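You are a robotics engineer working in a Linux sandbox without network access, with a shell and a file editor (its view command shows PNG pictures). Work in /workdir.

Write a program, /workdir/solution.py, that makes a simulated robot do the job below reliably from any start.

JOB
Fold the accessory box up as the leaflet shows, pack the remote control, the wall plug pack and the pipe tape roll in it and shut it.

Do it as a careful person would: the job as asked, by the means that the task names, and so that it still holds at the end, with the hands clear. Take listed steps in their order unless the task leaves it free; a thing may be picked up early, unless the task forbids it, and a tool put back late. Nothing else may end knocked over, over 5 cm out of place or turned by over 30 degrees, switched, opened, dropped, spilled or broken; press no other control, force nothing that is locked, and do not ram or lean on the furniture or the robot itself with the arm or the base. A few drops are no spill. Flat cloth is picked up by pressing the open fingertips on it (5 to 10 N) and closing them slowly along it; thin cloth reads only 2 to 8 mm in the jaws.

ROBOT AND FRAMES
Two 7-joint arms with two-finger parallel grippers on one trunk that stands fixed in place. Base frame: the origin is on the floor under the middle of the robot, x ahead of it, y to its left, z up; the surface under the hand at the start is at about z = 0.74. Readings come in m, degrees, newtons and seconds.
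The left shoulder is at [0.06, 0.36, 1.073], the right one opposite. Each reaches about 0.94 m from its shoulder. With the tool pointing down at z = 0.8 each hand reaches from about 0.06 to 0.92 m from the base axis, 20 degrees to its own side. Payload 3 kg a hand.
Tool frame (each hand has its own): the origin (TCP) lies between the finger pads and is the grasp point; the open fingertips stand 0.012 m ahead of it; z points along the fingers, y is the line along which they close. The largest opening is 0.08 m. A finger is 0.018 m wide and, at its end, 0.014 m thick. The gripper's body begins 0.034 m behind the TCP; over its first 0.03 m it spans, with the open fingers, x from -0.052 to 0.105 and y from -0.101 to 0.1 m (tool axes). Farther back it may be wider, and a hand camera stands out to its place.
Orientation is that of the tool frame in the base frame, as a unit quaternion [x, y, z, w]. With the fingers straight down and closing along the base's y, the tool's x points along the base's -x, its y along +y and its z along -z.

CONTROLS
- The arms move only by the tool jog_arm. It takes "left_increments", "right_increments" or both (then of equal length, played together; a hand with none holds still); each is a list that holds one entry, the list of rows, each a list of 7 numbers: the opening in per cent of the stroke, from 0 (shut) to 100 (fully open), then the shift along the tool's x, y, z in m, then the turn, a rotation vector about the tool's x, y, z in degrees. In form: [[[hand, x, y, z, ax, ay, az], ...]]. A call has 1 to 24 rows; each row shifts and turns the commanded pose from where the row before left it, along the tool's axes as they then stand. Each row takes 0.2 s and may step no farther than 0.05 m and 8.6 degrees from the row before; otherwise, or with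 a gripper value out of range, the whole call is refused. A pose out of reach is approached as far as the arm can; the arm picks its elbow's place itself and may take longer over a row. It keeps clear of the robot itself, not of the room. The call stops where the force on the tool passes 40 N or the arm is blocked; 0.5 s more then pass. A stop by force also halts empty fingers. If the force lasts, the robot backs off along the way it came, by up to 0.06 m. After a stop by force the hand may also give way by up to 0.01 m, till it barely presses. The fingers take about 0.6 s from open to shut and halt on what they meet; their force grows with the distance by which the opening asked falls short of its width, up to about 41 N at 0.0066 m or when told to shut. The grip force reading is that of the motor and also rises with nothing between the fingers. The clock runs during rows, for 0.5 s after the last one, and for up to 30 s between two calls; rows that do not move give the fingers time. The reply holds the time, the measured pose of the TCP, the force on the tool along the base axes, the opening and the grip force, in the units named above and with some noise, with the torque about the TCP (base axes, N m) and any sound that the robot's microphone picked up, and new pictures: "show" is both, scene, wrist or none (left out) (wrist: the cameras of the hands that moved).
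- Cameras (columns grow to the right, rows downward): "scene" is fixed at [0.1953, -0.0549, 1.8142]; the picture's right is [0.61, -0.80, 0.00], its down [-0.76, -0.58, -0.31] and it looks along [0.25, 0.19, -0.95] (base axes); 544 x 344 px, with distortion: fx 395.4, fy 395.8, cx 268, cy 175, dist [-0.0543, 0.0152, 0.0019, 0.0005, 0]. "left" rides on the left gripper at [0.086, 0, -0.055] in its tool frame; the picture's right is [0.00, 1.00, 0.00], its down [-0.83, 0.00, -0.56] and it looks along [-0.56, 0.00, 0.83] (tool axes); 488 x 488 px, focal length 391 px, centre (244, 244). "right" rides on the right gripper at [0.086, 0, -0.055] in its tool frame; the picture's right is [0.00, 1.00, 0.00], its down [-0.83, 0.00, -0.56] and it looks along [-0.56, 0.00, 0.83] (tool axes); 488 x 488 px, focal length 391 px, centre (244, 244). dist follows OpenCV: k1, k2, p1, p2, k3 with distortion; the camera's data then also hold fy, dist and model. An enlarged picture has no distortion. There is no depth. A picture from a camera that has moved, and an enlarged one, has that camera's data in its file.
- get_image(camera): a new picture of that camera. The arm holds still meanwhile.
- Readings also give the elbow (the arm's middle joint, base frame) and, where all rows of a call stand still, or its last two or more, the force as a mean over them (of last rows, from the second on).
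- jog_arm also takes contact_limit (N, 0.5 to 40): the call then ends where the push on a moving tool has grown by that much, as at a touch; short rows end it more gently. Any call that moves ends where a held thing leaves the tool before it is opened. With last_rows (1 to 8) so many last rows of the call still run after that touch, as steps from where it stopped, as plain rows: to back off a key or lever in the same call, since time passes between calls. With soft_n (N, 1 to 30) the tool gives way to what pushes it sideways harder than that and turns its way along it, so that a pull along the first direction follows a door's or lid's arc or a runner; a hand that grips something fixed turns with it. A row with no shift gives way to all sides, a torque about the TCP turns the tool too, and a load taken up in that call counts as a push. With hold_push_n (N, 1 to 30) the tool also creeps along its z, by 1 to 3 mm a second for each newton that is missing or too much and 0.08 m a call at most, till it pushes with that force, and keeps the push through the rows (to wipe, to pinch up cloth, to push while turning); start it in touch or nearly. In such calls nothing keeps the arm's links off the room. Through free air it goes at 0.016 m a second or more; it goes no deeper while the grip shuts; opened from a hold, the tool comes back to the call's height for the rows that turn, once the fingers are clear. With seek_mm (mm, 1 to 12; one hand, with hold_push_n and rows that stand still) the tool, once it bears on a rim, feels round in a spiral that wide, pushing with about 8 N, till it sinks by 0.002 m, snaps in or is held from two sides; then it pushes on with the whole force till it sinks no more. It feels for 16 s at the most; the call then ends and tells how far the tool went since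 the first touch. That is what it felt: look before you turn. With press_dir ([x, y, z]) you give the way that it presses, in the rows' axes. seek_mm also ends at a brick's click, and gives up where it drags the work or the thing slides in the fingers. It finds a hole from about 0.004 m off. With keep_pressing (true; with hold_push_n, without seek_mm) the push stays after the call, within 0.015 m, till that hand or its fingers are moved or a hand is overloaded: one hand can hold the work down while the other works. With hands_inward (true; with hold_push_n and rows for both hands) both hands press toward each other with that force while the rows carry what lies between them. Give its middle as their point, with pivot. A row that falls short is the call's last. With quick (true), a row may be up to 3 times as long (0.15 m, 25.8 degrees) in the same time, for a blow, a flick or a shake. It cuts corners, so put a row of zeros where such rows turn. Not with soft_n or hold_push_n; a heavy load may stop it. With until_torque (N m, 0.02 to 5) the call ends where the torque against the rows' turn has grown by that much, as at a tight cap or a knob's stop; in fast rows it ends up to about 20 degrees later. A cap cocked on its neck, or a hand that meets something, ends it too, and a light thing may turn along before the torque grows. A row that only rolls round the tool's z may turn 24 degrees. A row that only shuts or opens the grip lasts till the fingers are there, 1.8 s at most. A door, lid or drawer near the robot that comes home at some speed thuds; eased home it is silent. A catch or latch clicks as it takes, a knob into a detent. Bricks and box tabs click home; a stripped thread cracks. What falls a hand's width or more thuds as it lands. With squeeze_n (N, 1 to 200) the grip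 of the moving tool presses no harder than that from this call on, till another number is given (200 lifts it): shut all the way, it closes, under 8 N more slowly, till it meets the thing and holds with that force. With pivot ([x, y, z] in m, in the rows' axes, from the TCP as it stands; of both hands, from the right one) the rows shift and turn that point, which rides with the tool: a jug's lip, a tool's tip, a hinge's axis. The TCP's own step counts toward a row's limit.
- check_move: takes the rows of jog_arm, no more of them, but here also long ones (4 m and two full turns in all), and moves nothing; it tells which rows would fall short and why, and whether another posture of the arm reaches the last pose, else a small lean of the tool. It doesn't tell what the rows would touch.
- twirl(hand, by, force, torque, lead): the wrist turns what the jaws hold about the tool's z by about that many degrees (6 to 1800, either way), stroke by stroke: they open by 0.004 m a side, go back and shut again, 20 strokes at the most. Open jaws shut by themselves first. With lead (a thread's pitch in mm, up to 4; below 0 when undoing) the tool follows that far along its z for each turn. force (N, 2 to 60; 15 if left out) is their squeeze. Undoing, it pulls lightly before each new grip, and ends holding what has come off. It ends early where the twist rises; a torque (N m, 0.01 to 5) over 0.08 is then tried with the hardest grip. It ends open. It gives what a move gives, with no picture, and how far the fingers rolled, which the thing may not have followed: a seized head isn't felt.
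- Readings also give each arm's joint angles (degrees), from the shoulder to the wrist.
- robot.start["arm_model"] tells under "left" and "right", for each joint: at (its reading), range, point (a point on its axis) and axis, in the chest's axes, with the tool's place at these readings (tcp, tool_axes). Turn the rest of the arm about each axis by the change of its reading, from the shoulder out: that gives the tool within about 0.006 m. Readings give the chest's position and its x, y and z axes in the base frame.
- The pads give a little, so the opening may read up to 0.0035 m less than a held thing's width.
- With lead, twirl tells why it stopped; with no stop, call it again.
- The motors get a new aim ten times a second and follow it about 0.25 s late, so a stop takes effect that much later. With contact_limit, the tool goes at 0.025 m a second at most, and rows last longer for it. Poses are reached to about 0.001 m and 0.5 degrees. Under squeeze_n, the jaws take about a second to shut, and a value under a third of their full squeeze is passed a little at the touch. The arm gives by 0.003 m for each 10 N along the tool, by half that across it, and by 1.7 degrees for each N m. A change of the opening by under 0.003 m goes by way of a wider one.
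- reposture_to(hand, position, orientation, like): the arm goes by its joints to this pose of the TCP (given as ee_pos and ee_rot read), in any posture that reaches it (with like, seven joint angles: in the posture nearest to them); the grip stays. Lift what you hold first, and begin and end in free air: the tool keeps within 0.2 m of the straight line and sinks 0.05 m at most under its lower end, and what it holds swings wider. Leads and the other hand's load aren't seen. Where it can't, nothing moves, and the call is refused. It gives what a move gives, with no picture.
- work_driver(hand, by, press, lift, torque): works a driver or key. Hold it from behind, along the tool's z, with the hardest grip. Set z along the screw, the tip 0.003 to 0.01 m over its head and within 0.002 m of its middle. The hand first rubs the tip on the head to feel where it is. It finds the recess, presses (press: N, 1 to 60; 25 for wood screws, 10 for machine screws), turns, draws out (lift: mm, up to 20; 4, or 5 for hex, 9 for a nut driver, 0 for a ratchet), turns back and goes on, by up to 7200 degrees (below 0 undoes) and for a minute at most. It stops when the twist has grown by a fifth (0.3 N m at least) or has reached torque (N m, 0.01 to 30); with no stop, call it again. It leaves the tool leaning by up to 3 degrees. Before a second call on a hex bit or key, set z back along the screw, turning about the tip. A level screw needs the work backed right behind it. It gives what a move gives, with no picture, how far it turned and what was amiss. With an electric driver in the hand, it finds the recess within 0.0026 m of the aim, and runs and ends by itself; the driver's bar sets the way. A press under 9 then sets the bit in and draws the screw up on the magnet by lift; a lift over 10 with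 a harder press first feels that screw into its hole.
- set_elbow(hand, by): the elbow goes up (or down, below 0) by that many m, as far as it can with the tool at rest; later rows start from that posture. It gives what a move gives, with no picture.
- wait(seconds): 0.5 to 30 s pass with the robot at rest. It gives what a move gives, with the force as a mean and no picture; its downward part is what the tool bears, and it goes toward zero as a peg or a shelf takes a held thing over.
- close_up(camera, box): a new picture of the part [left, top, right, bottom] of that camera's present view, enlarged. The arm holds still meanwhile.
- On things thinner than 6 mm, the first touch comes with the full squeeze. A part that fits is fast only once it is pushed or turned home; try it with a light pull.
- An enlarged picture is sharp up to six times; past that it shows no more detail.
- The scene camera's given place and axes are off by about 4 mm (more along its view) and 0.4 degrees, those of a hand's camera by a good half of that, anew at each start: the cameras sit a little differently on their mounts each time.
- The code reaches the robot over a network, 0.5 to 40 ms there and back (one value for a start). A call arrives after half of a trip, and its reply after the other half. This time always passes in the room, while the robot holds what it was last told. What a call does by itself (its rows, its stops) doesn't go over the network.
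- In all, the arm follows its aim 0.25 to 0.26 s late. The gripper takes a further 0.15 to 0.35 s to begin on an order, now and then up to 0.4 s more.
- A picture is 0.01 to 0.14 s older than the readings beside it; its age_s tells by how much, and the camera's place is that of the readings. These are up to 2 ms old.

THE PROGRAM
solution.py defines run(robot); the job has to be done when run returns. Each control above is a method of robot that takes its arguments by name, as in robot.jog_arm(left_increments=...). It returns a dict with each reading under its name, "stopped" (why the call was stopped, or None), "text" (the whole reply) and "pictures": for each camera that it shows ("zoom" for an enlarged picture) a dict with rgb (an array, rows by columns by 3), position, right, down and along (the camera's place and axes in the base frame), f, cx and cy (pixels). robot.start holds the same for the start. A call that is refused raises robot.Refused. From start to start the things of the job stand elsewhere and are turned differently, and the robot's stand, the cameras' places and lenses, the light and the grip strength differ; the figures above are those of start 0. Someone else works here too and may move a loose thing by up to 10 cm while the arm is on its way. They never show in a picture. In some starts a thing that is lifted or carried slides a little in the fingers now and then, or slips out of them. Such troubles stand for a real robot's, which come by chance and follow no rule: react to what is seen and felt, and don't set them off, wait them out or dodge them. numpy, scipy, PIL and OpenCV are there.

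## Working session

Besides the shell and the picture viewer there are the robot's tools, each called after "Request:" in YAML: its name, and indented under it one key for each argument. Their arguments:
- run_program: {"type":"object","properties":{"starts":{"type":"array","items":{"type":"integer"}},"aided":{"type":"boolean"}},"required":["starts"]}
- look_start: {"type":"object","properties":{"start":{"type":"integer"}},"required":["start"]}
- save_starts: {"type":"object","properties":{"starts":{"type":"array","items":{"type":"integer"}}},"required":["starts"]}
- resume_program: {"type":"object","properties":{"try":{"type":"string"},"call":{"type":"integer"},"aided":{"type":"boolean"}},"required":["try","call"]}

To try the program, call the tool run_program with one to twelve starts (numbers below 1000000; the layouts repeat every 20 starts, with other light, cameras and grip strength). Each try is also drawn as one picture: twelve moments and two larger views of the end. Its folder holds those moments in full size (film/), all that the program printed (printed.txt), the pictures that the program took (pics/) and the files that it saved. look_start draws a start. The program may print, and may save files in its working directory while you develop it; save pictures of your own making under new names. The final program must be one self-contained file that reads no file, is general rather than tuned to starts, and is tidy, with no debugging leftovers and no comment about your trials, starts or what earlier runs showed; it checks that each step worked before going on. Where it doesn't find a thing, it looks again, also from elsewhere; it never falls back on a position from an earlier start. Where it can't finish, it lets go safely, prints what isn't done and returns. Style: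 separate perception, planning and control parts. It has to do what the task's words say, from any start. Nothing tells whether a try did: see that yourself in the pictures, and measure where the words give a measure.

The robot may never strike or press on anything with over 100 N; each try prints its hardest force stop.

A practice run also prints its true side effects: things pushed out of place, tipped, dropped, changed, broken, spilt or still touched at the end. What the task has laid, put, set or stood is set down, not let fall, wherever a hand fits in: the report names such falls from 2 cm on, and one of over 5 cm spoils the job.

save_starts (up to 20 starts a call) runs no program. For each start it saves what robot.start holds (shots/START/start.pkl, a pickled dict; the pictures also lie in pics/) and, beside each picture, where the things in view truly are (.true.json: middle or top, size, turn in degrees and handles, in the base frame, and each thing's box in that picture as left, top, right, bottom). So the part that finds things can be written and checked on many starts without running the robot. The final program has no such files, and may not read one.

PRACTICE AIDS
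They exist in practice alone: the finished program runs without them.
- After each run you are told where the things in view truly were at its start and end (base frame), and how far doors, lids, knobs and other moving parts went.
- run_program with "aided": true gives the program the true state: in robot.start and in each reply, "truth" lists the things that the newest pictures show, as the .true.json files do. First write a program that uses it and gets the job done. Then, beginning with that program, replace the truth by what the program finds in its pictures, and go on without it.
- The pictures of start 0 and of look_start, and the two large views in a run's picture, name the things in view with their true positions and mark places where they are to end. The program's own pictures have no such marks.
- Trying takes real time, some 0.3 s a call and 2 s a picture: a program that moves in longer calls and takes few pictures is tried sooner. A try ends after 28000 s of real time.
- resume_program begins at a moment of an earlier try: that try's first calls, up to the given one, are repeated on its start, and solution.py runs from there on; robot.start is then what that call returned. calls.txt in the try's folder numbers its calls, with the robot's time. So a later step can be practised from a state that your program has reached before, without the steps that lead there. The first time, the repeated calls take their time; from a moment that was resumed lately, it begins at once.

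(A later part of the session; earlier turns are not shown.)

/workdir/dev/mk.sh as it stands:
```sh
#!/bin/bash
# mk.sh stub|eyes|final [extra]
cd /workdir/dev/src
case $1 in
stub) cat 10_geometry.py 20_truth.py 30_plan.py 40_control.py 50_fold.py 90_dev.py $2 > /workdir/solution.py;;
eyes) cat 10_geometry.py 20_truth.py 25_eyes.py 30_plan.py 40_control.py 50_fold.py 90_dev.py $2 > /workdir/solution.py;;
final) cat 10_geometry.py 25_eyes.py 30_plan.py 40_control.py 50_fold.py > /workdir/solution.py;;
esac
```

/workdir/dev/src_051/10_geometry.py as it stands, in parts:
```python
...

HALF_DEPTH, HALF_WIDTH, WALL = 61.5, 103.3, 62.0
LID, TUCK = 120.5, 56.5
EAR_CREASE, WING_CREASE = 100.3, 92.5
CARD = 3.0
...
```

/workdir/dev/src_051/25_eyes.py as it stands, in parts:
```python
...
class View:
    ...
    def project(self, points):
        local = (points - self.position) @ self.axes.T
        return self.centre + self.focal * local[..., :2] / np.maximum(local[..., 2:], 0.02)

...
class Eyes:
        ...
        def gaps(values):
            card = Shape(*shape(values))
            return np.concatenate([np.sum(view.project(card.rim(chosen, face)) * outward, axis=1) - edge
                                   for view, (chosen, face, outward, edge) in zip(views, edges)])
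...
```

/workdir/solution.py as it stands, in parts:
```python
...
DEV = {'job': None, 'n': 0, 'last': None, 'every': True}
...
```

View /workdir/pics/m.png

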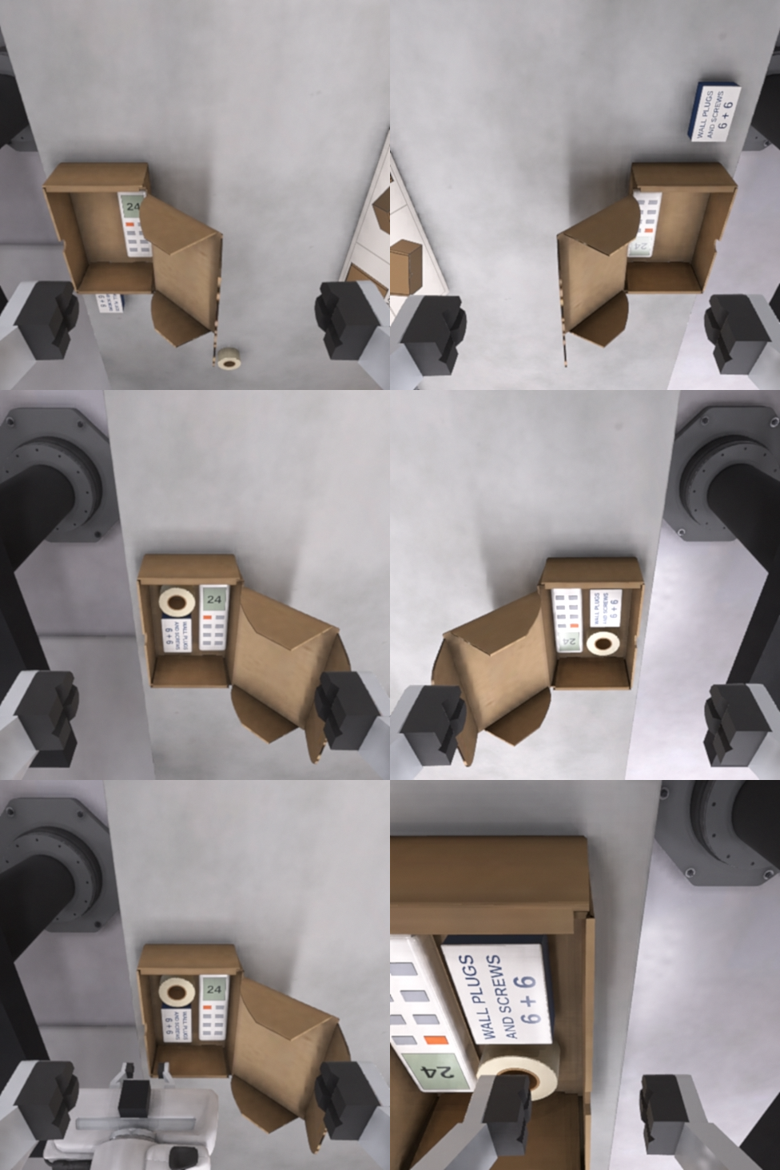

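```bash
cd /workdir/dev; cat layouts.py | head -40; cat t.py; sed -n 55,125p fake.py | cut -c1-220
```

```text
import json,glob,numpy as np,cv2
def lay(n):
    T={}
    for f in glob.glob(f'/workdir/shots/{n}/pics/*.true.json'):
        for t in json.load(open(f))['things']: T[t['name']]=t
    return T
if __name__=='__main__':
    for n in range(20):
        T=lay(n); b=T['accessory box']; th=b['yaw']+90; c=np.array(b['centre'][:2]); a=np.radians(th); B=np.array([[np.cos(a),-np.sin(a)],[np.sin(a),np.cos(a)]])
        s=f'{n:2d} c {c[0]:.3f} {c[1]:6.3f} th {th:5.0f} '
        for k in ('remote control','wall plug pack','pipe tape roll'):
            if k in T:
                p=np.array(T[k]['centre'][:2]); q=B.T@(p-c)*1e3; s+=f'| {k[:4]} {p[0]:.2f} {p[1]:5.2f} uv {q[0]:4.0f} {q[1]:4.0f} y{T[k]["yaw"]:4.0f} '
            else: s+='| ? '
        print(s)
import sys,time,traceback,os; sys.path.insert(0,'/workdir/dev')
from fake import *
def load(extra=''):
    g={'__name__':'sol'}; exec(compile(''.join(open('/workdir/dev/src/'+f).read() for f in ('10_geometry.py','20_truth.py','30_plan.py','40_control.py','50_fold.py','90_dev.py'))+extra,'sol','exec'),g); return g
def go(r,fn):
    t=time.time()
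    try: fn(r)
    except Exception as e: print('EXC',repr(e),[x.name for x in traceback.extract_tb(e.__traceback__)][-4:],traceback.extract_tb(e.__traceback__)[-1].lineno)
    pickle.dump((r.track,{h:np.radians(r.S[h+'_joint angles']) for h in H}),open('/tmp/track.pkl','wb'))
    r.report(); print('real',round(time.time()-t))
if __name__=='__main__':
    g=load(); r=Fake(int(sys.argv[1])); go(r,g['run']); r.film(n=16)
    <asset>{''.join(meshes)}</asset><worldbody><geom name="table" type="box" pos="{edge+.35} 0 {TZ-.02}" size=".35 .65 .02"/><geom name="plate" type="box" pos="0 0 {TZ-.02}" size=".165 .5 .02"/>
    <geom name="leaflet" type="box" pos="{FOOT[0]+.141*.342} 0 {TZ+.141*.94}" euler="0 20 0" size=".002 .26 .141"/>{B}{hands}{it}</worldbody><equality>{eq}</equality><actuator>{act}</actuator></mujoco>'''
TRAY={'front wall':(90,60),'back wall':(85,74),**{a+b:90 for a in('left','right') for b in(' front ear',' back ear',' outer wall',' wall top',' inner wall')}}
class Refused(Exception): pass
class Fake:
    Refused=Refused; tag=''
    def __init__(s,n=1,mu=0.45,back=31.,pose=None,edge=None,items=True,folds=None):
        T=lay(n); b=T['accessory box']; c=b['centre']; th=b['yaw']+90; a=np.radians(th)
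        FOOT[0]=FEET[n%20]
        s.edge=edge or c[0]-max(123.5*np.cos(a)+100*abs(np.sin(a)),106*np.cos(a)+157*abs(np.sin(a)),56*np.cos(a)+234*abs(np.sin(a)))/1e3-.015
        if pose: c,th=pose[:2],pose[2]
        s.items={k:(T[k]['centre'],T[k]['yaw']) for k in ITEMS} if items else {}
        s.m=m=mujoco.MjModel.from_xml_string(build(c,th,s.items,s.edge,mu)); s.d=d=mujoco.MjData(m); s.back=np.radians(back)
        S=pickle.load(open(f'/workdir/shots/{n}/start.pkl','rb')); s.S=S; s.arm={h:Arm(h) for h in H}; s.q={h:np.radians(S[h+'_joint angles']) for h in H}
        s.names=[k for k in PAN if k!='base']; s.qa=np.array([m.joint(k).qposadr[0] for k in s.names]); s.ji=np.array([m.joint(k).id for k in s.names])
        s.L=np.array([PAN[k][4]/200 for k in s.names]); s.worked=np.zeros(len(s.L)); s.lock=np.zeros(len(s.L),bool)
        for k,v in (folds or {}).items():
            v,rest=v if isinstance(v,tuple) else (v,v)
            i=s.names.index(k); d.qpos[s.qa[i]]=np.radians(v); m.qpos_spring[s.qa[i]]=np.radians(rest); s.worked[i]=abs(np.radians(rest))/.56
        s.cmd={};s.ha={};s.want={};s.aim={}
        for h in H:
            s.ha[h]=m.joint(h+'0').qposadr[0]; s.cmd[h]=(np.array(S[h+'_ee_pos']),Rot.from_quat(S[h+'_ee_rot'])); s.put(h); s.want[h]=s.aim[h]=.04
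            for k in 'ab': d.joint(h+k).qpos=.04; d.actuator(h+k).ctrl=.04
        s.track=[];s.near={};s.frames=[];s.calls=0;s.worst={};s.touch={};s.hardest=0; mujoco.mj_forward(m,d); s.watch(); s.sound=None; s.start=s.reply(); s.start['arm_model']=S['arm_model']; s.start['pictures']=S['pictur
    def put(s,h,q=None):
        p,R=s.cmd[h]; a=s.ha[h]; s.d.qpos[a:a+7]=s.m.qpos_spring[a:a+7]=np.r_[p,np.roll(R.as_quat(),1)]
    def pose(s,h): a=s.ha[h]; return s.d.qpos[a:a+3].copy(),Rot.from_quat(np.roll(s.d.qpos[a+3:a+7],-1))
    def force(s,h):
        mujoco.mj_rnePostConstraint(s.m,s.d); return sum(s.d.body(h+k).cfrc_ext[3:] for k in ('','a','b')).copy()
    def tick(s,poses):
        m,d=s.m,s.d
        for h,(p,qw) in poses.items(): m.qpos_spring[s.ha[h]:s.ha[h]+7]=np.r_[p,qw]
        for h in H:
            s.aim[h]+=np.clip(s.want[h]-s.aim[h],-.0007,.0007)
            for k in 'ab': d.actuator(h+k).ctrl=s.aim[h]
        mujoco.mj_step(m,d,5)
        q=d.qpos[s.qa]; q0=m.qpos_spring[s.qa]; s.worked=np.maximum(s.worked,np.abs(q)); A=np.degrees(s.worked)
        y=np.radians(np.interp(A,(15,41,57,92,180),(15,27,33,47,90))); q0=np.clip(q0,q-y,q+y)
        q0=q0+(np.clip(q0,q-.87*y,q+.87*y)-q0)*.004
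        m.qpos_spring[s.qa]=np.where(s.lock,np.pi/2,q0); m.jnt_stiffness[s.ji]=np.where(s.lock,3,np.interp(A,(15,40,92),(.30,.24,.20))*s.L/y)
    def watch(s):
        m,d=s.m,s.d
        for n in H:
            i=[s.names.index(n+k) for k in (' outer wall',' wall top',' inner wall')]; a=np.degrees(d.qpos[s.qa[i]])
            if a[0]>84 and a.sum()>267.5 and not s.lock[i[0]]: s.lock[i]=True; s.sound='click'
            a,b=sorted((m.geom(c.geom1).name,m.geom(c.geom2).name))
            hand=lambda n:n.split()[-1] in('body','block','camera','stalk','wrist')
            fing=lambda n:n.split()[-1] in 'ab'
            if hand(a) or hand(b) or (fing(a) and fing(b) and a[0]!=b[0]) or 'leaflet' in (a,b) and 'table' not in (a,b): s.touch.setdefault((s.tag,a,b),round(d.time,1))
    def arms(s,ev=None):
        s.track.append((s.tag,ev,{h:(s.cmd[h][0].copy(),s.cmd[h][1].as_matrix()) for h in H}))
        w=s.worst.setdefault(s.tag,{'gap':(9,),'lim':(99,),'low':(9,),'side':0,'miss':0}); C={}
        for h in H:
            p,R=s.cmd[h]; k=s.arm[h]; s.q[h],ok=k.ik(p,R.as_matrix(),s.q[h],margin=0.01); q=s.q[h]; C[h]=k.capsules(q); w['miss']+=not ok
            mg=np.degrees(np.minimum(q-k.lim[:,0],k.lim[:,1]-q)); w['lim']=min(w['lim'],(round(float(mg.min())),h[0]+str(mg.argmin()+1)))
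            w['low']=min(w['low'],min((round(float(min(a[2],b[2])-r-TZ),3),h[0]+CN[i]) for i,(a,b,r) in enumerate(C[h]) if 2<i<10)); w['side']=max(w['side'],round(float(max(max(abs(a[1]),abs(b[1]))+r for a,b,r in C[h])),
        if not hasattr(s,'hg'):
            s.hg=[s.m.geom(h+' '+k).id for h in H for k in ('body','block','camera','stalk','wrist')]; s.og=[s.m.geom(k).id for k in list(PAN)+['table','leaflet']]
        for a in s.hg:
            for b in s.og+[x for x in s.hg if x>a+4 and a<s.hg[5]<=x]:
                if s.m.geom_rbound[a]+s.m.geom_rbound[b]+.02<np.linalg.norm(s.d.geom_xpos[a]-s.d.geom_xpos[b]): continue
                x=mujoco.mj_geomDistance(s.m,s.d,a,b,.02,None)
                if x<.0199 and x!=0: k=(s.m.geom(a).name,s.m.geom(b).name); n=s.near.setdefault(s.tag,{}); n[k]=min(n.get(k,(99,)),(round(x*1e3),round(s.d.time,1)))
        lf=s.og[-1]
        for a in s.hg+s.og[:-2]:
            x=mujoco.mj_geomDistance(s.m,s.d,a,lf,.06,None)
            if x<.0599 and x!=0: s.leaf=getattr(s,'leaf',{}); s.leaf[s.tag]=min(s.leaf.get(s.tag,(99,)),(round(x*1e3),s.m.geom(a).name,round(s.d.time,1)))
        g=gap(C['left'],C['right']); w['gap']=min(w['gap'],(round(float(g[0]),3),g[1],g[2]))
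    def rest(s,t):
        for i in range(int(t*100)): s.tick({})
```

```bash
cd /workdir/dev; cp -r src src_052
./mk.sh final; cd /workdir; wc solution.py; awk 'length>120{print FILENAME": "FNR": "length}' solution.py; python -m pyflakes solution.py 2>&1 | head; python -m pycodestyle --max-line-length=120 solution.py 2>&1 | head; python - <<'EOF'
import ast,re,collections
src=open('/workdir/solution.py').read(); t=ast.parse(src)
defs=set()
for n in ast.walk(t):
    if isinstance(n,(ast.FunctionDef,ast.ClassDef)): defs.add(n.name)
for n in t.body:
    if isinstance(n,ast.Assign):
        for x in ast.walk(n):
            if isinstance(x,ast.Name) and isinstance(x.ctx,ast.Store): defs.add(x.id)
words=collections.Counter(re.findall(r'[A-Za-z_]\w*',src))
print('unused', [d for d in defs if words[d]<2])
# unused locals / args
for f in ast.walk(t):
    if isinstance(f,ast.FunctionDef):
        loads={x.id for x in ast.walk(f) if isinstance(x,ast.Name) and isinstance(x.ctx,ast.Load)}
        stores={x.id for x in ast.walk(f) if isinstance(x,ast.Name) and isinstance(x.ctx,ast.Store)}|{a.arg for a in f.args.args}
        u=[s for s in stores-loads if s not in('_','self')]
        if u: print(f.name,u)
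attrs=collections.Counter(x.attr for x in ast.walk(t) if isinstance(x,ast.Attribute) and isinstance(x.ctx,ast.Load))
print('attrs never read', {x.attr for x in ast.walk(t) if isinstance(x,ast.Attribute) and isinstance(x.ctx,ast.Store)}-set(attrs))
print([l for l in src.split('\n') if re.search(r'open\(|truth|pickle|DEV|trial[s]? |start [0-9]|run [0-9]',l)])
EOF
grep -n "^# [A-Z]\|^class \|^def run" solution.py
```

```text
 1900 10541 92956 solution.py
python3.13: No module named pyflakes
python3.13: No module named pycodestyle
unused ['TUCK']
attrs never read set()
['        trials = (origins[:, None] + ROOM.shifted(yaw=yaw).to_world(points) for yaw in yaws)', '        scores = [sum(pick(view.card, view.project(trial)).sum(axis=1) for view in views) for trial in trials]', '            values = least_squares(lambda trial: np.r_[weights * gaps(trial), trial / spread], values,']
15:# Geometry
28:class Failed(Exception):
32:class Unseen(Failed):
66:class Frame:
99:# The things of the job
160:# Perception
168:# Points along the panels' outlines, in the flat blank: the panel's index, the place, the way along the outline.
205:class View:
247:class Shape:
394:class Eyes:
502:# Planning
519:# The angle to which a fold springs back, and the angles between which it will do.
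528:# Joint angles near which each kind of work begins; the two arms are mirror images.
906:# Control
916:class Stopped(Failed):
920:class Slipped(Stopped):
946:class Arms:
1147:# The job
1153:class Job:
1876:def run(robot):
```

```bash
cd /workdir/dev; python - <<'EOF'
p='src/10_geometry.py'; s=open(p).read()
s=s.replace('''HALF_DEPTH, HALF_WIDTH, WALL = 61.5, 103.3, 62.0
LID, TUCK = 120.5, 56.5
''','''HALF_DEPTH, HALF_WIDTH, WALL, LID = 61.5, 103.3, 62.0, 120.5
''')
open(p,'w').write(s)
p='src/25_eyes.py'; s=open(p).read()
s=s.replace("trials = (origins","layouts = (origins").replace("view.project(trial)).sum(axis=1) for view in views) for trial in trials]","view.project(laid)).sum(axis=1) for view in views) for laid in layouts]")
s=s.replace("lambda trial: np.r_[weights * gaps(trial), trial / spread]","lambda guess: np.r_[weights * gaps(guess), guess / spread]")
open(p,'w').write(s)
EOF
grep -n "TUCK\b" src/*.py fake.py | grep -v "OVER_TUCK"; grep -n "trial" src/*.py; ./mk.sh final; awk 'length>120{print FILENAME": "FNR": "length}' ../solution.py; ls -t ../pics | head -30; ls ../runs | head -12; ls ../runs/002*/pics ../runs/003*/pics 2>/dev/null | head -30
```

```text
m.png
rect.png
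rect_clean.png
m1.png
m2.png
002_start1
003_start1
004_start1
005_start1
006_start1
007_start1
008_start1
009_start1
010_start1
011_start1
012_start1
013_start1
../runs/002_start1/pics:
000_left.json
000_left.png
000_right.json
000_right.png
000_scene.json
000_scene.png
003_scene.json
003_scene.png
004_zoom.json
004_zoom.png
005_zoom.json
005_zoom.png
006_zoom.json
006_zoom.png
007_zoom.json
007_zoom.png
008_zoom.json
008_zoom.png
009_zoom.json
009_zoom.png
010_zoom.json
010_zoom.png
011_zoom.json
011_zoom.png
012_zoom.json
012_zoom.png

../runs/003_start1/pics:
000_left.json
```

Request:
run_program:
  starts: [121,122,123,125,126,127,114,115,117,118,139,140]

```text
start 121: the program ran to its end; ended at 952 s after 457 calls; force stops 1, the hardest at 40 N; side effects: none; picture: runs/053_start121/film.png
truly, at the start (base frame, m): accessory box middle [0.458, -0.015, 0.741], turned -87.0 degrees; remote control middle [0.672, 0.346, 0.749], turned 169.0 degrees; accessory box inside top [0.462, -0.015, 0.743], turned -87.0 degrees; wall plug pack middle [0.729, -0.217, 0.751], turned 1.0 degrees; pipe tape roll middle [0.408, -0.331, 0.752], turned 105.0 degrees; accessory box right inner wall middle [0.467, -0.219, 0.741], turned to 0.0 degrees (shut 90.0, open 0.0); accessory box left lid wing middle [0.638, 0.108, 0.741], turned to 0.0 degrees (shut 90.0, open 0.0); accessory box right wall top middle [0.466, -0.185, 0.741], turned to 0.0 degrees (shut 90.0, open 0.0); accessory box left back ear middle [0.544, 0.116, 0.741], turned to 0.0 degrees (shut 90.0, open 0.0); accessory box right back ear middle [0.556, -0.138, 0.741], turned to 0.0 degrees (shut 90.0, open 0.0); accessory box left inner wall middle [0.449, 0.189, 0.741],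 turned to 0.0 degrees (shut 90.0, open 0.0); accessory box right outer wall middle [0.464, -0.15, 0.741], turned to 0.0 degrees (shut 90.0, open 0.0); accessory box left wall top middle [0.451, 0.155, 0.741], turned to 0.0 degrees (shut 90.0, open 0.0); accessory box left outer wall middle [0.452, 0.12, 0.741], turned to 0.0 degrees (shut 90.0, open 0.0); accessory box right lid wing middle [0.649, -0.122, 0.741], turned to 0.0 degrees (shut 90.0, open 0.0); accessory box right front ear middle [0.372, -0.146, 0.741], turned to -0.0 degrees (shut 90.0, open 0.0)
truly, at the end (base frame, m): accessory box left wall top middle [0.461, 0.105, 0.805], turned to 82.2 degrees (shut 90.0, open 0.0); accessory box right wall top middle [0.476, -0.095, 0.805], turned to 81.6 degrees (shut 90.0, open 0.0); accessory box left outer wall middle [0.461, 0.108, 0.773], turned to 89.6 degrees (shut 90.0, open 0.0); accessory box left lid wing middle [0.466, 0.094, 0.779], turned to 96.9 degrees (shut 90.0, open 0.0); accessory box left inner wall middle [0.462, 0.101, 0.774], turned to 97.1 degrees (shut 90.0, open 0.0); accessory box right outer wall middle [0.476, -0.099, 0.773], turned to 89.6 degrees (shut 90.0, open 0.0); accessory box right lid wing middle [0.479, -0.084, 0.779], turned to 97.1 degrees (shut 90.0, open 0.0); accessory box right front ear middle [0.438, -0.098, 0.775], turned to 89.8 degrees (shut 90.0, open 0.0); accessory box left front ear middle [0.424, 0.102, 0.775], turned to 89.9 degrees (shut 90.0, open 0.0); accessory box right inner wall middle [0.475, -0.092, 0.774], turned to 97.7 degrees (shut 90.0, open 0.0); accessory box lid middle [0.473, 0.005, 0.802], turned to 94.4 degrees (shut 90.0, open 0.0); accessory box back wall middle [0.531, 0.009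, 0.773], turned to 87.8 degrees (shut 90.0, open 0.0); accessory box tuck flap middle [0.412, 0.001, 0.772], turned to 84.7 degrees (shut 90.0, open 0.0); accessory box front wall middle [0.404, 0.0, 0.773], turned to 83.7 degrees (shut 90.0, open 0.0)
truly, parts that move: accessory box right inner wall turns from 90 (shut) to 0 (open) degrees: 0 at the start, 0 to 104.7 on the way, 97.7 at the end; accessory box left lid wing turns from 90 (shut) to 0 (open) degrees: 0 at the start, 0 to 172 on the way, 96.9 at the end; accessory box right wall top turns from 90 (shut) to 0 (open) degrees: 0 at the start, 0 to 81.6 on the way, 81.6 at the end; accessory box left back ear turns from 90 (shut) to 0 (open) degrees: 0 at the start, 0 to 159.6 on the way, 89.5 at the end; accessory box right back ear turns from 90 (shut) to 0 (open) degrees: 0 at the start, -4.4 to 160.2 on the way, 89.5 at the end; accessory box left inner wall turns from 90 (shut) to 0 (open) degrees: 0 at the start, 0 to 110.1 on the way, 97.1 at the end; accessory box right outer wall turns from 90 (shut) to 0 (open) degrees: 0 at the start, -2.9 to 90.5 on the way, 89.6 at the end; accessory box left wall top turns from 90 (shut) to 0 (open) degrees: 0 at the start, 0 to 91.5 on the way, 82.2 at the end
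The box is folded, packed and shut.

start 122: the program ran to its end; ended at 728 s after 351 calls; force stops 0; side effects: none; picture: runs/053_start122/film.png
truly, at the start (base frame, m): accessory box middle [0.386, 0.0, 0.741], turned -62.0 degrees; remote control middle [0.53, 0.352, 0.749], turned -32.0 degrees; accessory box inside top [0.39, 0.002, 0.743], turned -62.0 degrees; wall plug pack middle [0.491, -0.41, 0.751], turned -62.0 degrees; pipe tape roll middle [0.603, -0.213, 0.752], turned -113.0 degrees; accessory box tuck flap middle [0.627, 0.127, 0.741], turned to -0.0 degrees (shut 90.0, open 0.0); accessory box right inner wall middle [0.482, -0.181, 0.741], turned to 0.0 degrees (shut 90.0, open 0.0); accessory box left lid wing middle [0.496, 0.189, 0.741], turned to 0.0 degrees (shut 90.0, open 0.0); accessory box right wall top middle [0.466, -0.15, 0.741], turned to 0.0 degrees (shut 90.0, open 0.0); leaflet middle [0.793, 0.022, 0.873], turned -93.0 degrees; accessory box lid middle [0.549, 0.086, 0.741], turned to -0.0 degrees (shut 90.0, open 0.0); accessory box right outer wall middle [0.449, -0.119, 0.741], turned to 0.0 degrees (shut 90.0, open 0.0); accessory box right back ear middle [0.527, -0.07, 0.741], turned to 0.0 degrees (shut 90.0, open 0.0); accessory box right front ear middle [0.365, -0.156, 0.741], turned to -0.0 degrees (shut 90.0, open 0.0); accessory box left back ear middle [0.408, 0.155, 0.741], turned to 0.0 degrees (shut 90.0, open 0.0); accessory box right lid wing middle [0.604, -0.016, 0.741], turned to 0.0 degrees (shut 90.0, open 0.0)
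truly, at the end (base frame, m): accessory box left wall top middle [0.456, 0.105, 0.805], turned to 79.1 degrees (shut 90.0, open 0.0); accessory box right wall top middle [0.473, -0.095, 0.805], turned to 80.5 degrees (shut 90.0, open 0.0); accessory box left outer wall middle [0.456, 0.108, 0.773], turned to 89.6 degrees (shut 90.0, open 0.0); accessory box left lid wing middle [0.462, 0.094, 0.779], turned to 97.4 degrees (shut 90.0, open 0.0); accessory box left inner wall middle [0.457, 0.101, 0.775], turned to 100.1 degrees (shut 90.0, open 0.0); accessory box right outer wall middle [0.473, -0.098, 0.773], turned to 89.6 degrees (shut 90.0, open 0.0); accessory box right lid wing middle [0.477, -0.084, 0.779], turned to 95.4 degrees (shut 90.0, open 0.0); accessory box right front ear middle [0.436, -0.098, 0.775], turned to 89.8 degrees (shut 90.0, open 0.0); accessory box right inner wall middle [0.473, -0.091, 0.775], turned to 98.8 degrees (shut 90.0, open 0.0); accessory box left front ear middle [0.419, 0.102, 0.775], turned to 89.7 degrees (shut 90.0, open 0.0); accessory box lid middle [0.469, 0.006, 0.802], turned to 94.8 degrees (shut 90.0, open 0.0); accessory box back wall middle [0.527, 0.011, 0.773], turned to 87.4 degrees (shut 90.0, open 0.0); accessory box tuck flap middle [0.408, 0.0, 0.772], turned to 84.3 degrees (shut 90.0, open 0.0); accessory box front wall middle [0.4, 0.0, 0.773], turned to 83.6 degrees (shut 90.0, open 0.0)
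truly, parts that move: accessory box tuck flap turns from 90 (shut) to 0 (open) degrees: -0 at the start, -1.5 to 108 on the way, 84.3 at the end; accessory box right inner wall turns from 90 (shut) to 0 (open) degrees: 0 at the start, 0 to 109.7 on the way, 98.8 at the end; accessory box left lid wing turns from 90 (shut) to 0 (open) degrees: 0 at the start, -1.2 to 172 on the way, 97.4 at the end; accessory box right wall top turns from 90 (shut) to 0 (open) degrees: 0 at the start, 0 to 80.5 on the way, 80.5 at the end; accessory box lid turns from 90 (shut) to 0 (open) degrees: -0 at the start, -89.2 to 94.8 on the way, 94.8 at the end; accessory box right outer wall turns from 90 (shut) to 0 (open) degrees: 0 at the start, -2.9 to 90.5 on the way, 89.6 at the end; accessory box right back ear turns from 90 (shut) to 0 (open) degrees: 0 at the start, -2.7 to 159.3 on the way, 89.5 at the end; accessory box right front ear turns from 90 (shut) to 0 (open) degrees: -0 at the start, -0 to 161.7 on the way, 89.8 at the end
The box is folded, packed and shut.

start 123: the program ran to its end; ended at 760 s after 365 calls; force stops 0; side effects: none; picture: runs/053_start123/film.png
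truly, at the start (base frame, m): accessory box middle [0.47, 0.021, 0.741], turned -90.0 degrees; remote control middle [0.48, 0.391, 0.749], turned -99.0 degrees; accessory box inside top [0.474, 0.021, 0.743], turned -90.0 degrees; wall plug pack middle [0.726, -0.282, 0.751], turned -122.0 degrees; pipe tape roll middle [0.503, -0.321, 0.752], turned 91.0 degrees; accessory box right back ear middle [0.563, -0.106, 0.741], turned to 0.0 degrees (shut 90.0, open 0.0); accessory box right inner wall middle [0.471, -0.183, 0.741], turned to 0.0 degrees (shut 90.0, open 0.0); accessory box right lid wing middle [0.656, -0.093, 0.741], turned to 0.0 degrees (shut 90.0, open 0.0); accessory box right wall top middle [0.471, -0.149, 0.741], turned to 0.0 degrees (shut 90.0, open 0.0); accessory box right outer wall middle [0.471, -0.114, 0.741], turned to 0.0 degrees (shut 90.0, open 0.0); accessory box left back ear middle [0.561, 0.149, 0.741], turned to 0.0 degrees (shut 90.0, open 0.0); accessory box left inner wall middle [0.469, 0.225, 0.741], turned to 0.0 degrees (shut 90.0, open 0.0); accessory box left wall top middle [0.469, 0.191, 0.741], turned to 0.0 degrees (shut 90.0, open 0.0); accessory box left lid wing middle [0.655, 0.138, 0.741], turned to 0.0 degrees (shut 90.0, open 0.0); accessory box left outer wall middle [0.469, 0.156, 0.741], turned to 0.0 degrees (shut 90.0, open 0.0); accessory box back wall middle [0.563, 0.022, 0.741], turned to -0.0 degrees (shut 90.0, open 0.0)
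truly, at the end (base frame, m): accessory box left wall top middle [0.456, 0.104, 0.805], turned to 82.1 degrees (shut 90.0, open 0.0); accessory box right wall top middle [0.475, -0.095, 0.805], turned to 79.2 degrees (shut 90.0, open 0.0); accessory box left outer wall middle [0.456, 0.108, 0.773], turned to 89.6 degrees (shut 90.0, open 0.0); accessory box left lid wing middle [0.461, 0.094, 0.779], turned to 97.3 degrees (shut 90.0, open 0.0); accessory box left inner wall middle [0.456, 0.1, 0.774], turned to 97.2 degrees (shut 90.0, open 0.0); accessory box right outer wall middle [0.475, -0.099, 0.773], turned to 89.6 degrees (shut 90.0, open 0.0); accessory box right front ear middle [0.437, -0.099, 0.775], turned to 89.6 degrees (shut 90.0, open 0.0); accessory box right lid wing middle [0.478, -0.084, 0.779], turned to 97.4 degrees (shut 90.0, open 0.0); accessory box right inner wall middle [0.474, -0.091, 0.775], turned to 100.1 degrees (shut 90.0, open 0.0); accessory box left front ear middle [0.419, 0.101, 0.775], turned to 89.8 degrees (shut 90.0, open 0.0); accessory box lid middle [0.469, 0.005, 0.802], turned to 94.3 degrees (shut 90.0, open 0.0); accessory box back wall middle [0.528, 0.01, 0.773], turned to 87.9 degrees (shut 90.0, open 0.0); accessory box tuck flap middle [0.408, -0.001, 0.772], turned to 84.7 degrees (shut 90.0, open 0.0); accessory box front wall middle [0.401, -0.002, 0.773], turned to 83.7 degrees (shut 90.0, open 0.0)
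truly, parts that move: accessory box right back ear turns from 90 (shut) to 0 (open) degrees: 0 at the start, 0 to 159.3 on the way, 89.5 at the end; accessory box right inner wall turns from 90 (shut) to 0 (open) degrees: 0 at the start, 0 to 111.2 on the way, 100.1 at the end; accessory box right lid wing turns from 90 (shut) to 0 (open) degrees: 0 at the start, -0.4 to 172 on the way, 97.4 at the end; accessory box right wall top turns from 90 (shut) to 0 (open) degrees: 0 at the start, 0 to 80.2 on the way, 79.2 at the end; accessory box right outer wall turns from 90 (shut) to 0 (open) degrees: 0 at the start, 0 to 90.5 on the way, 89.6 at the end; accessory box left back ear turns from 90 (shut) to 0 (open) degrees: 0 at the start, -2.7 to 160.2 on the way, 89.6 at the end; accessory box left inner wall turns from 90 (shut) to 0 (open) degrees: 0 at the start, 0 to 109.4 on the way, 97.2 at the end; accessory box left wall top turns from 90 (shut) to 0 (open) degrees: 0 at the start, 0 to 98.2 on the way, 82.1 at the end
The box is folded, packed and shut.

start 125: the program ran to its end; ended at 838 s after 395 calls; force stops 1, the hardest at 40 N; side effects: none; picture: runs/053_start125/film.png
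truly, at the start (base frame, m): accessory box middle [0.447, -0.026, 0.741], turned -91.0 degrees; remote control middle [0.367, 0.353, 0.749], turned -74.0 degrees; accessory box inside top [0.451, -0.026, 0.743], turned -91.0 degrees; wall plug pack middle [0.587, -0.264, 0.751], turned 143.0 degrees; pipe tape roll middle [0.488, -0.338, 0.752], turned 22.0 degrees; accessory box left back ear middle [0.541, 0.1, 0.741], turned to 0.0 degrees (shut 90.0, open 0.0); accessory box right inner wall middle [0.443, -0.23, 0.741], turned to 0.0 degrees (shut 90.0, open 0.0); accessory box left lid wing middle [0.635, 0.086, 0.741], turned to 0.0 degrees (shut 90.0, open 0.0); accessory box right wall top middle [0.444, -0.195, 0.741], turned to 0.0 degrees (shut 90.0, open 0.0); accessory box left wall top middle [0.451, 0.144, 0.741], turned to 0.0 degrees (shut 90.0, open 0.0); accessory box left outer wall middle [0.45, 0.109, 0.741], turned to 0.0 degrees (shut 90.0, open 0.0); accessory box left inner wall middle [0.451, 0.178, 0.741], turned to 0.0 degrees (shut 90.0, open 0.0); accessory box right outer wall middle [0.445, -0.161, 0.741], turned to 0.0 degrees (shut 90.0, open 0.0); accessory box right front ear middle [0.353, -0.151, 0.741], turned to -0.0 degrees (shut 90.0, open 0.0); accessory box right back ear middle [0.536, -0.155, 0.741], turned to 0.0 degrees (shut 90.0, open 0.0); accessory box back wall middle [0.54, -0.027, 0.741], turned to -0.0 degrees (shut 90.0, open 0.0)
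truly, at the end (base frame, m): accessory box left wall top middle [0.465, 0.103, 0.805], turned to 80.8 degrees (shut 90.0, open 0.0); accessory box right wall top middle [0.477, -0.097, 0.805], turned to 82.5 degrees (shut 90.0, open 0.0); accessory box left outer wall middle [0.465, 0.107, 0.773], turned to 89.6 degrees (shut 90.0, open 0.0); accessory box left lid wing middle [0.47, 0.093, 0.779], turned to 97.0 degrees (shut 90.0, open 0.0); accessory box left inner wall middle [0.466, 0.1, 0.775], turned to 98.5 degrees (shut 90.0, open 0.0); accessory box right outer wall middle [0.477, -0.1, 0.773], turned to 89.6 degrees (shut 90.0, open 0.0); accessory box right lid wing middle [0.48, -0.087, 0.779], turned to 93.6 degrees (shut 90.0, open 0.0); accessory box left front ear middle [0.428, 0.101, 0.775], turned to 89.7 degrees (shut 90.0, open 0.0); accessory box right front ear middle [0.439, -0.098, 0.775], turned to 89.9 degrees (shut 90.0, open 0.0); accessory box right inner wall middle [0.476, -0.093, 0.774], turned to 96.8 degrees (shut 90.0, open 0.0); accessory box lid middle [0.475, 0.004, 0.802], turned to 94.5 degrees (shut 90.0, open 0.0); accessory box back wall middle [0.534, 0.007, 0.773], turned to 87.7 degrees (shut 90.0, open 0.0); accessory box tuck flap middle [0.414, 0.0, 0.772], turned to 84.5 degrees (shut 90.0, open 0.0); accessory box front wall middle [0.406, 0.0, 0.773], turned to 83.7 degrees (shut 90.0, open 0.0)
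truly, parts that move: accessory box left back ear turns from 90 (shut) to 0 (open) degrees: 0 at the start, 0 to 159.7 on the way, 89.5 at the end; accessory box right inner wall turns from 90 (shut) to 0 (open) degrees: 0 at the start, 0 to 110.2 on the way, 96.8 at the end; accessory box left lid wing turns from 90 (shut) to 0 (open) degrees: 0 at the start, -0.3 to 172 on the way, 97 at the end; accessory box right wall top turns from 90 (shut) to 0 (open) degrees: 0 at the start, 0 to 82.6 on the way, 82.5 at the end; accessory box left wall top turns from 90 (shut) to 0 (open) degrees: 0 at the start, 0 to 90.2 on the way, 80.8 at the end; accessory box left outer wall turns from 90 (shut) to 0 (open) degrees: 0 at the start, -0.2 to 90.5 on the way, 89.6 at the end; accessory box left inner wall turns from 90 (shut) to 0 (open) degrees: 0 at the start, 0 to 110.1 on the way, 98.5 at the end; accessory box right outer wall turns from 90 (shut) to 0 (open) degrees: 0 at the start, -3.1 to 90.5 on the way, 89.6 at the end
The box is folded, packed and shut.

start 126: the program ran to its end; ended at 686 s after 321 calls; force stops 0; side effects: none; picture: runs/053_start126/film.png
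truly, at the start (base frame, m): accessory box middle [0.413, -0.012, 0.741], turned -82.0 degrees; remote control middle [0.498, 0.349, 0.749], turned 45.0 degrees; accessory box inside top [0.417, -0.012, 0.743], turned -82.0 degrees; wall plug pack middle [0.567, -0.33, 0.751], turned -175.0 degrees; pipe tape roll middle [0.397, -0.373, 0.752], turned -145.0 degrees; accessory box left lid wing middle [0.582, 0.127, 0.741], turned to 0.0 degrees (shut 90.0, open 0.0); accessory box left back ear middle [0.487, 0.126, 0.741], turned to 0.0 degrees (shut 90.0, open 0.0); accessory box lid middle [0.596, 0.012, 0.741], turned to -0.0 degrees (shut 90.0, open 0.0); accessory box back wall middle [0.506, 0.0, 0.741], turned to -0.0 degrees (shut 90.0, open 0.0); accessory box tuck flap middle [0.683, 0.024, 0.741], turned to -0.0 degrees (shut 90.0, open 0.0); accessory box right inner wall middle [0.44, -0.215, 0.741], turned to 0.0 degrees (shut 90.0, open 0.0); accessory box left outer wall middle [0.395, 0.121, 0.741], turned to 0.0 degrees (shut 90.0, open 0.0); accessory box left wall top middle [0.391, 0.156, 0.741], turned to 0.0 degrees (shut 90.0, open 0.0); accessory box right wall top middle [0.436, -0.181, 0.741], turned to 0.0 degrees (shut 90.0, open 0.0); accessory box left inner wall middle [0.386, 0.19, 0.741], turned to 0.0 degrees (shut 90.0, open 0.0); accessory box right lid wing middle [0.612, -0.102, 0.741], turned to 0.0 degrees (shut 90.0, open 0.0)
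truly, at the end (base frame, m): accessory box left wall top middle [0.458, 0.104, 0.805], turned to 79.7 degrees (shut 90.0, open 0.0); accessory box right wall top middle [0.474, -0.095, 0.805], turned to 80.3 degrees (shut 90.0, open 0.0); accessory box left outer wall middle [0.458, 0.108, 0.773], turned to 89.6 degrees (shut 90.0, open 0.0); accessory box left lid wing middle [0.464, 0.094, 0.779], turned to 97.5 degrees (shut 90.0, open 0.0); accessory box left inner wall middle [0.458, 0.101, 0.775], turned to 99.5 degrees (shut 90.0, open 0.0); accessory box right outer wall middle [0.474, -0.099, 0.773], turned to 89.6 degrees (shut 90.0, open 0.0); accessory box right lid wing middle [0.478, -0.085, 0.779], turned to 95.2 degrees (shut 90.0, open 0.0); accessory box right front ear middle [0.437, -0.098, 0.775], turned to 89.8 degrees (shut 90.0, open 0.0); accessory box right inner wall middle [0.474, -0.092, 0.775], turned to 99.0 degrees (shut 90.0, open 0.0); accessory box left front ear middle [0.421, 0.101, 0.775], turned to 89.7 degrees (shut 90.0, open 0.0); accessory box lid middle [0.471, 0.005, 0.802], turned to 95.1 degrees (shut 90.0, open 0.0); accessory box back wall middle [0.529, 0.01, 0.773], turned to 87.0 degrees (shut 90.0, open 0.0); accessory box tuck flap middle [0.409, 0.0, 0.772], turned to 83.8 degrees (shut 90.0, open 0.0); accessory box front wall middle [0.401, -0.001, 0.773], turned to 83.6 degrees (shut 90.0, open 0.0)
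truly, parts that move: accessory box left lid wing turns from 90 (shut) to 0 (open) degrees: 0 at the start, -1.4 to 172 on the way, 97.5 at the end; accessory box left back ear turns from 90 (shut) to 0 (open) degrees: 0 at the start, 0 to 158.9 on the way, 89.5 at the end; accessory box lid turns from 90 (shut) to 0 (open) degrees: -0 at the start, -90.4 to 95.2 on the way, 95.1 at the end; accessory box back wall turns from 90 (shut) to 0 (open) degrees: -0 at the start, -0 to 139.7 on the way, 87 at the end; accessory box tuck flap turns from 90 (shut) to 0 (open) degrees: -0 at the start, -1.4 to 108.6 on the way, 83.8 at the end; accessory box right inner wall turns from 90 (shut) to 0 (open) degrees: 0 at the start, 0 to 110.7 on the way, 99 at the end; accessory box left outer wall turns from 90 (shut) to 0 (open) degrees: 0 at the start, -0.1 to 90.5 on the way, 89.6 at the end; accessory box left wall top turns from 90 (shut) to 0 (open) degrees: 0 at the start, 0 to 84.8 on the way, 79.7 at the end
The box is folded, packed and shut.

start 127: the program ran to its end; ended at 855 s after 403 calls; force stops 1, the hardest at 40 N; side effects: none; picture: runs/053_start127/film.png
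truly, at the start (base frame, m): accessory box middle [0.379, -0.05, 0.741], turned -65.0 degrees; remote control middle [0.603, 0.313, 0.749], turned -34.0 degrees; accessory box inside top [0.383, -0.049, 0.743], turned -65.0 degrees; wall plug pack middle [0.372, -0.399, 0.751], turned 35.0 degrees; pipe tape roll middle [0.331, -0.284, 0.752], turned -143.0 degrees; accessory box left lid wing middle [0.497, 0.134, 0.741], turned to 0.0 degrees (shut 90.0, open 0.0); accessory box left back ear middle [0.407, 0.104, 0.741], turned to 0.0 degrees (shut 90.0, open 0.0); accessory box lid middle [0.546, 0.029, 0.741], turned to -0.0 degrees (shut 90.0, open 0.0); accessory box tuck flap middle [0.625, 0.067, 0.741], turned to -0.0 degrees (shut 90.0, open 0.0); accessory box back wall middle [0.464, -0.01, 0.741], turned to -0.0 degrees (shut 90.0, open 0.0); accessory box left outer wall middle [0.321, 0.072, 0.741], turned to 0.0 degrees (shut 90.0, open 0.0); accessory box left wall top middle [0.306, 0.103, 0.741], turned to 0.0 degrees (shut 90.0, open 0.0); accessory box left inner wall middle [0.292, 0.134, 0.741], turned to 0.0 degrees (shut 90.0, open 0.0); accessory box right inner wall middle [0.467, -0.235, 0.741], turned to 0.0 degrees (shut 90.0, open 0.0); accessory box right wall top middle [0.452, -0.204, 0.741], turned to 0.0 degrees (shut 90.0, open 0.0); accessory box right front ear middle [0.351, -0.205, 0.741], turned to -0.0 degrees (shut 90.0, open 0.0)
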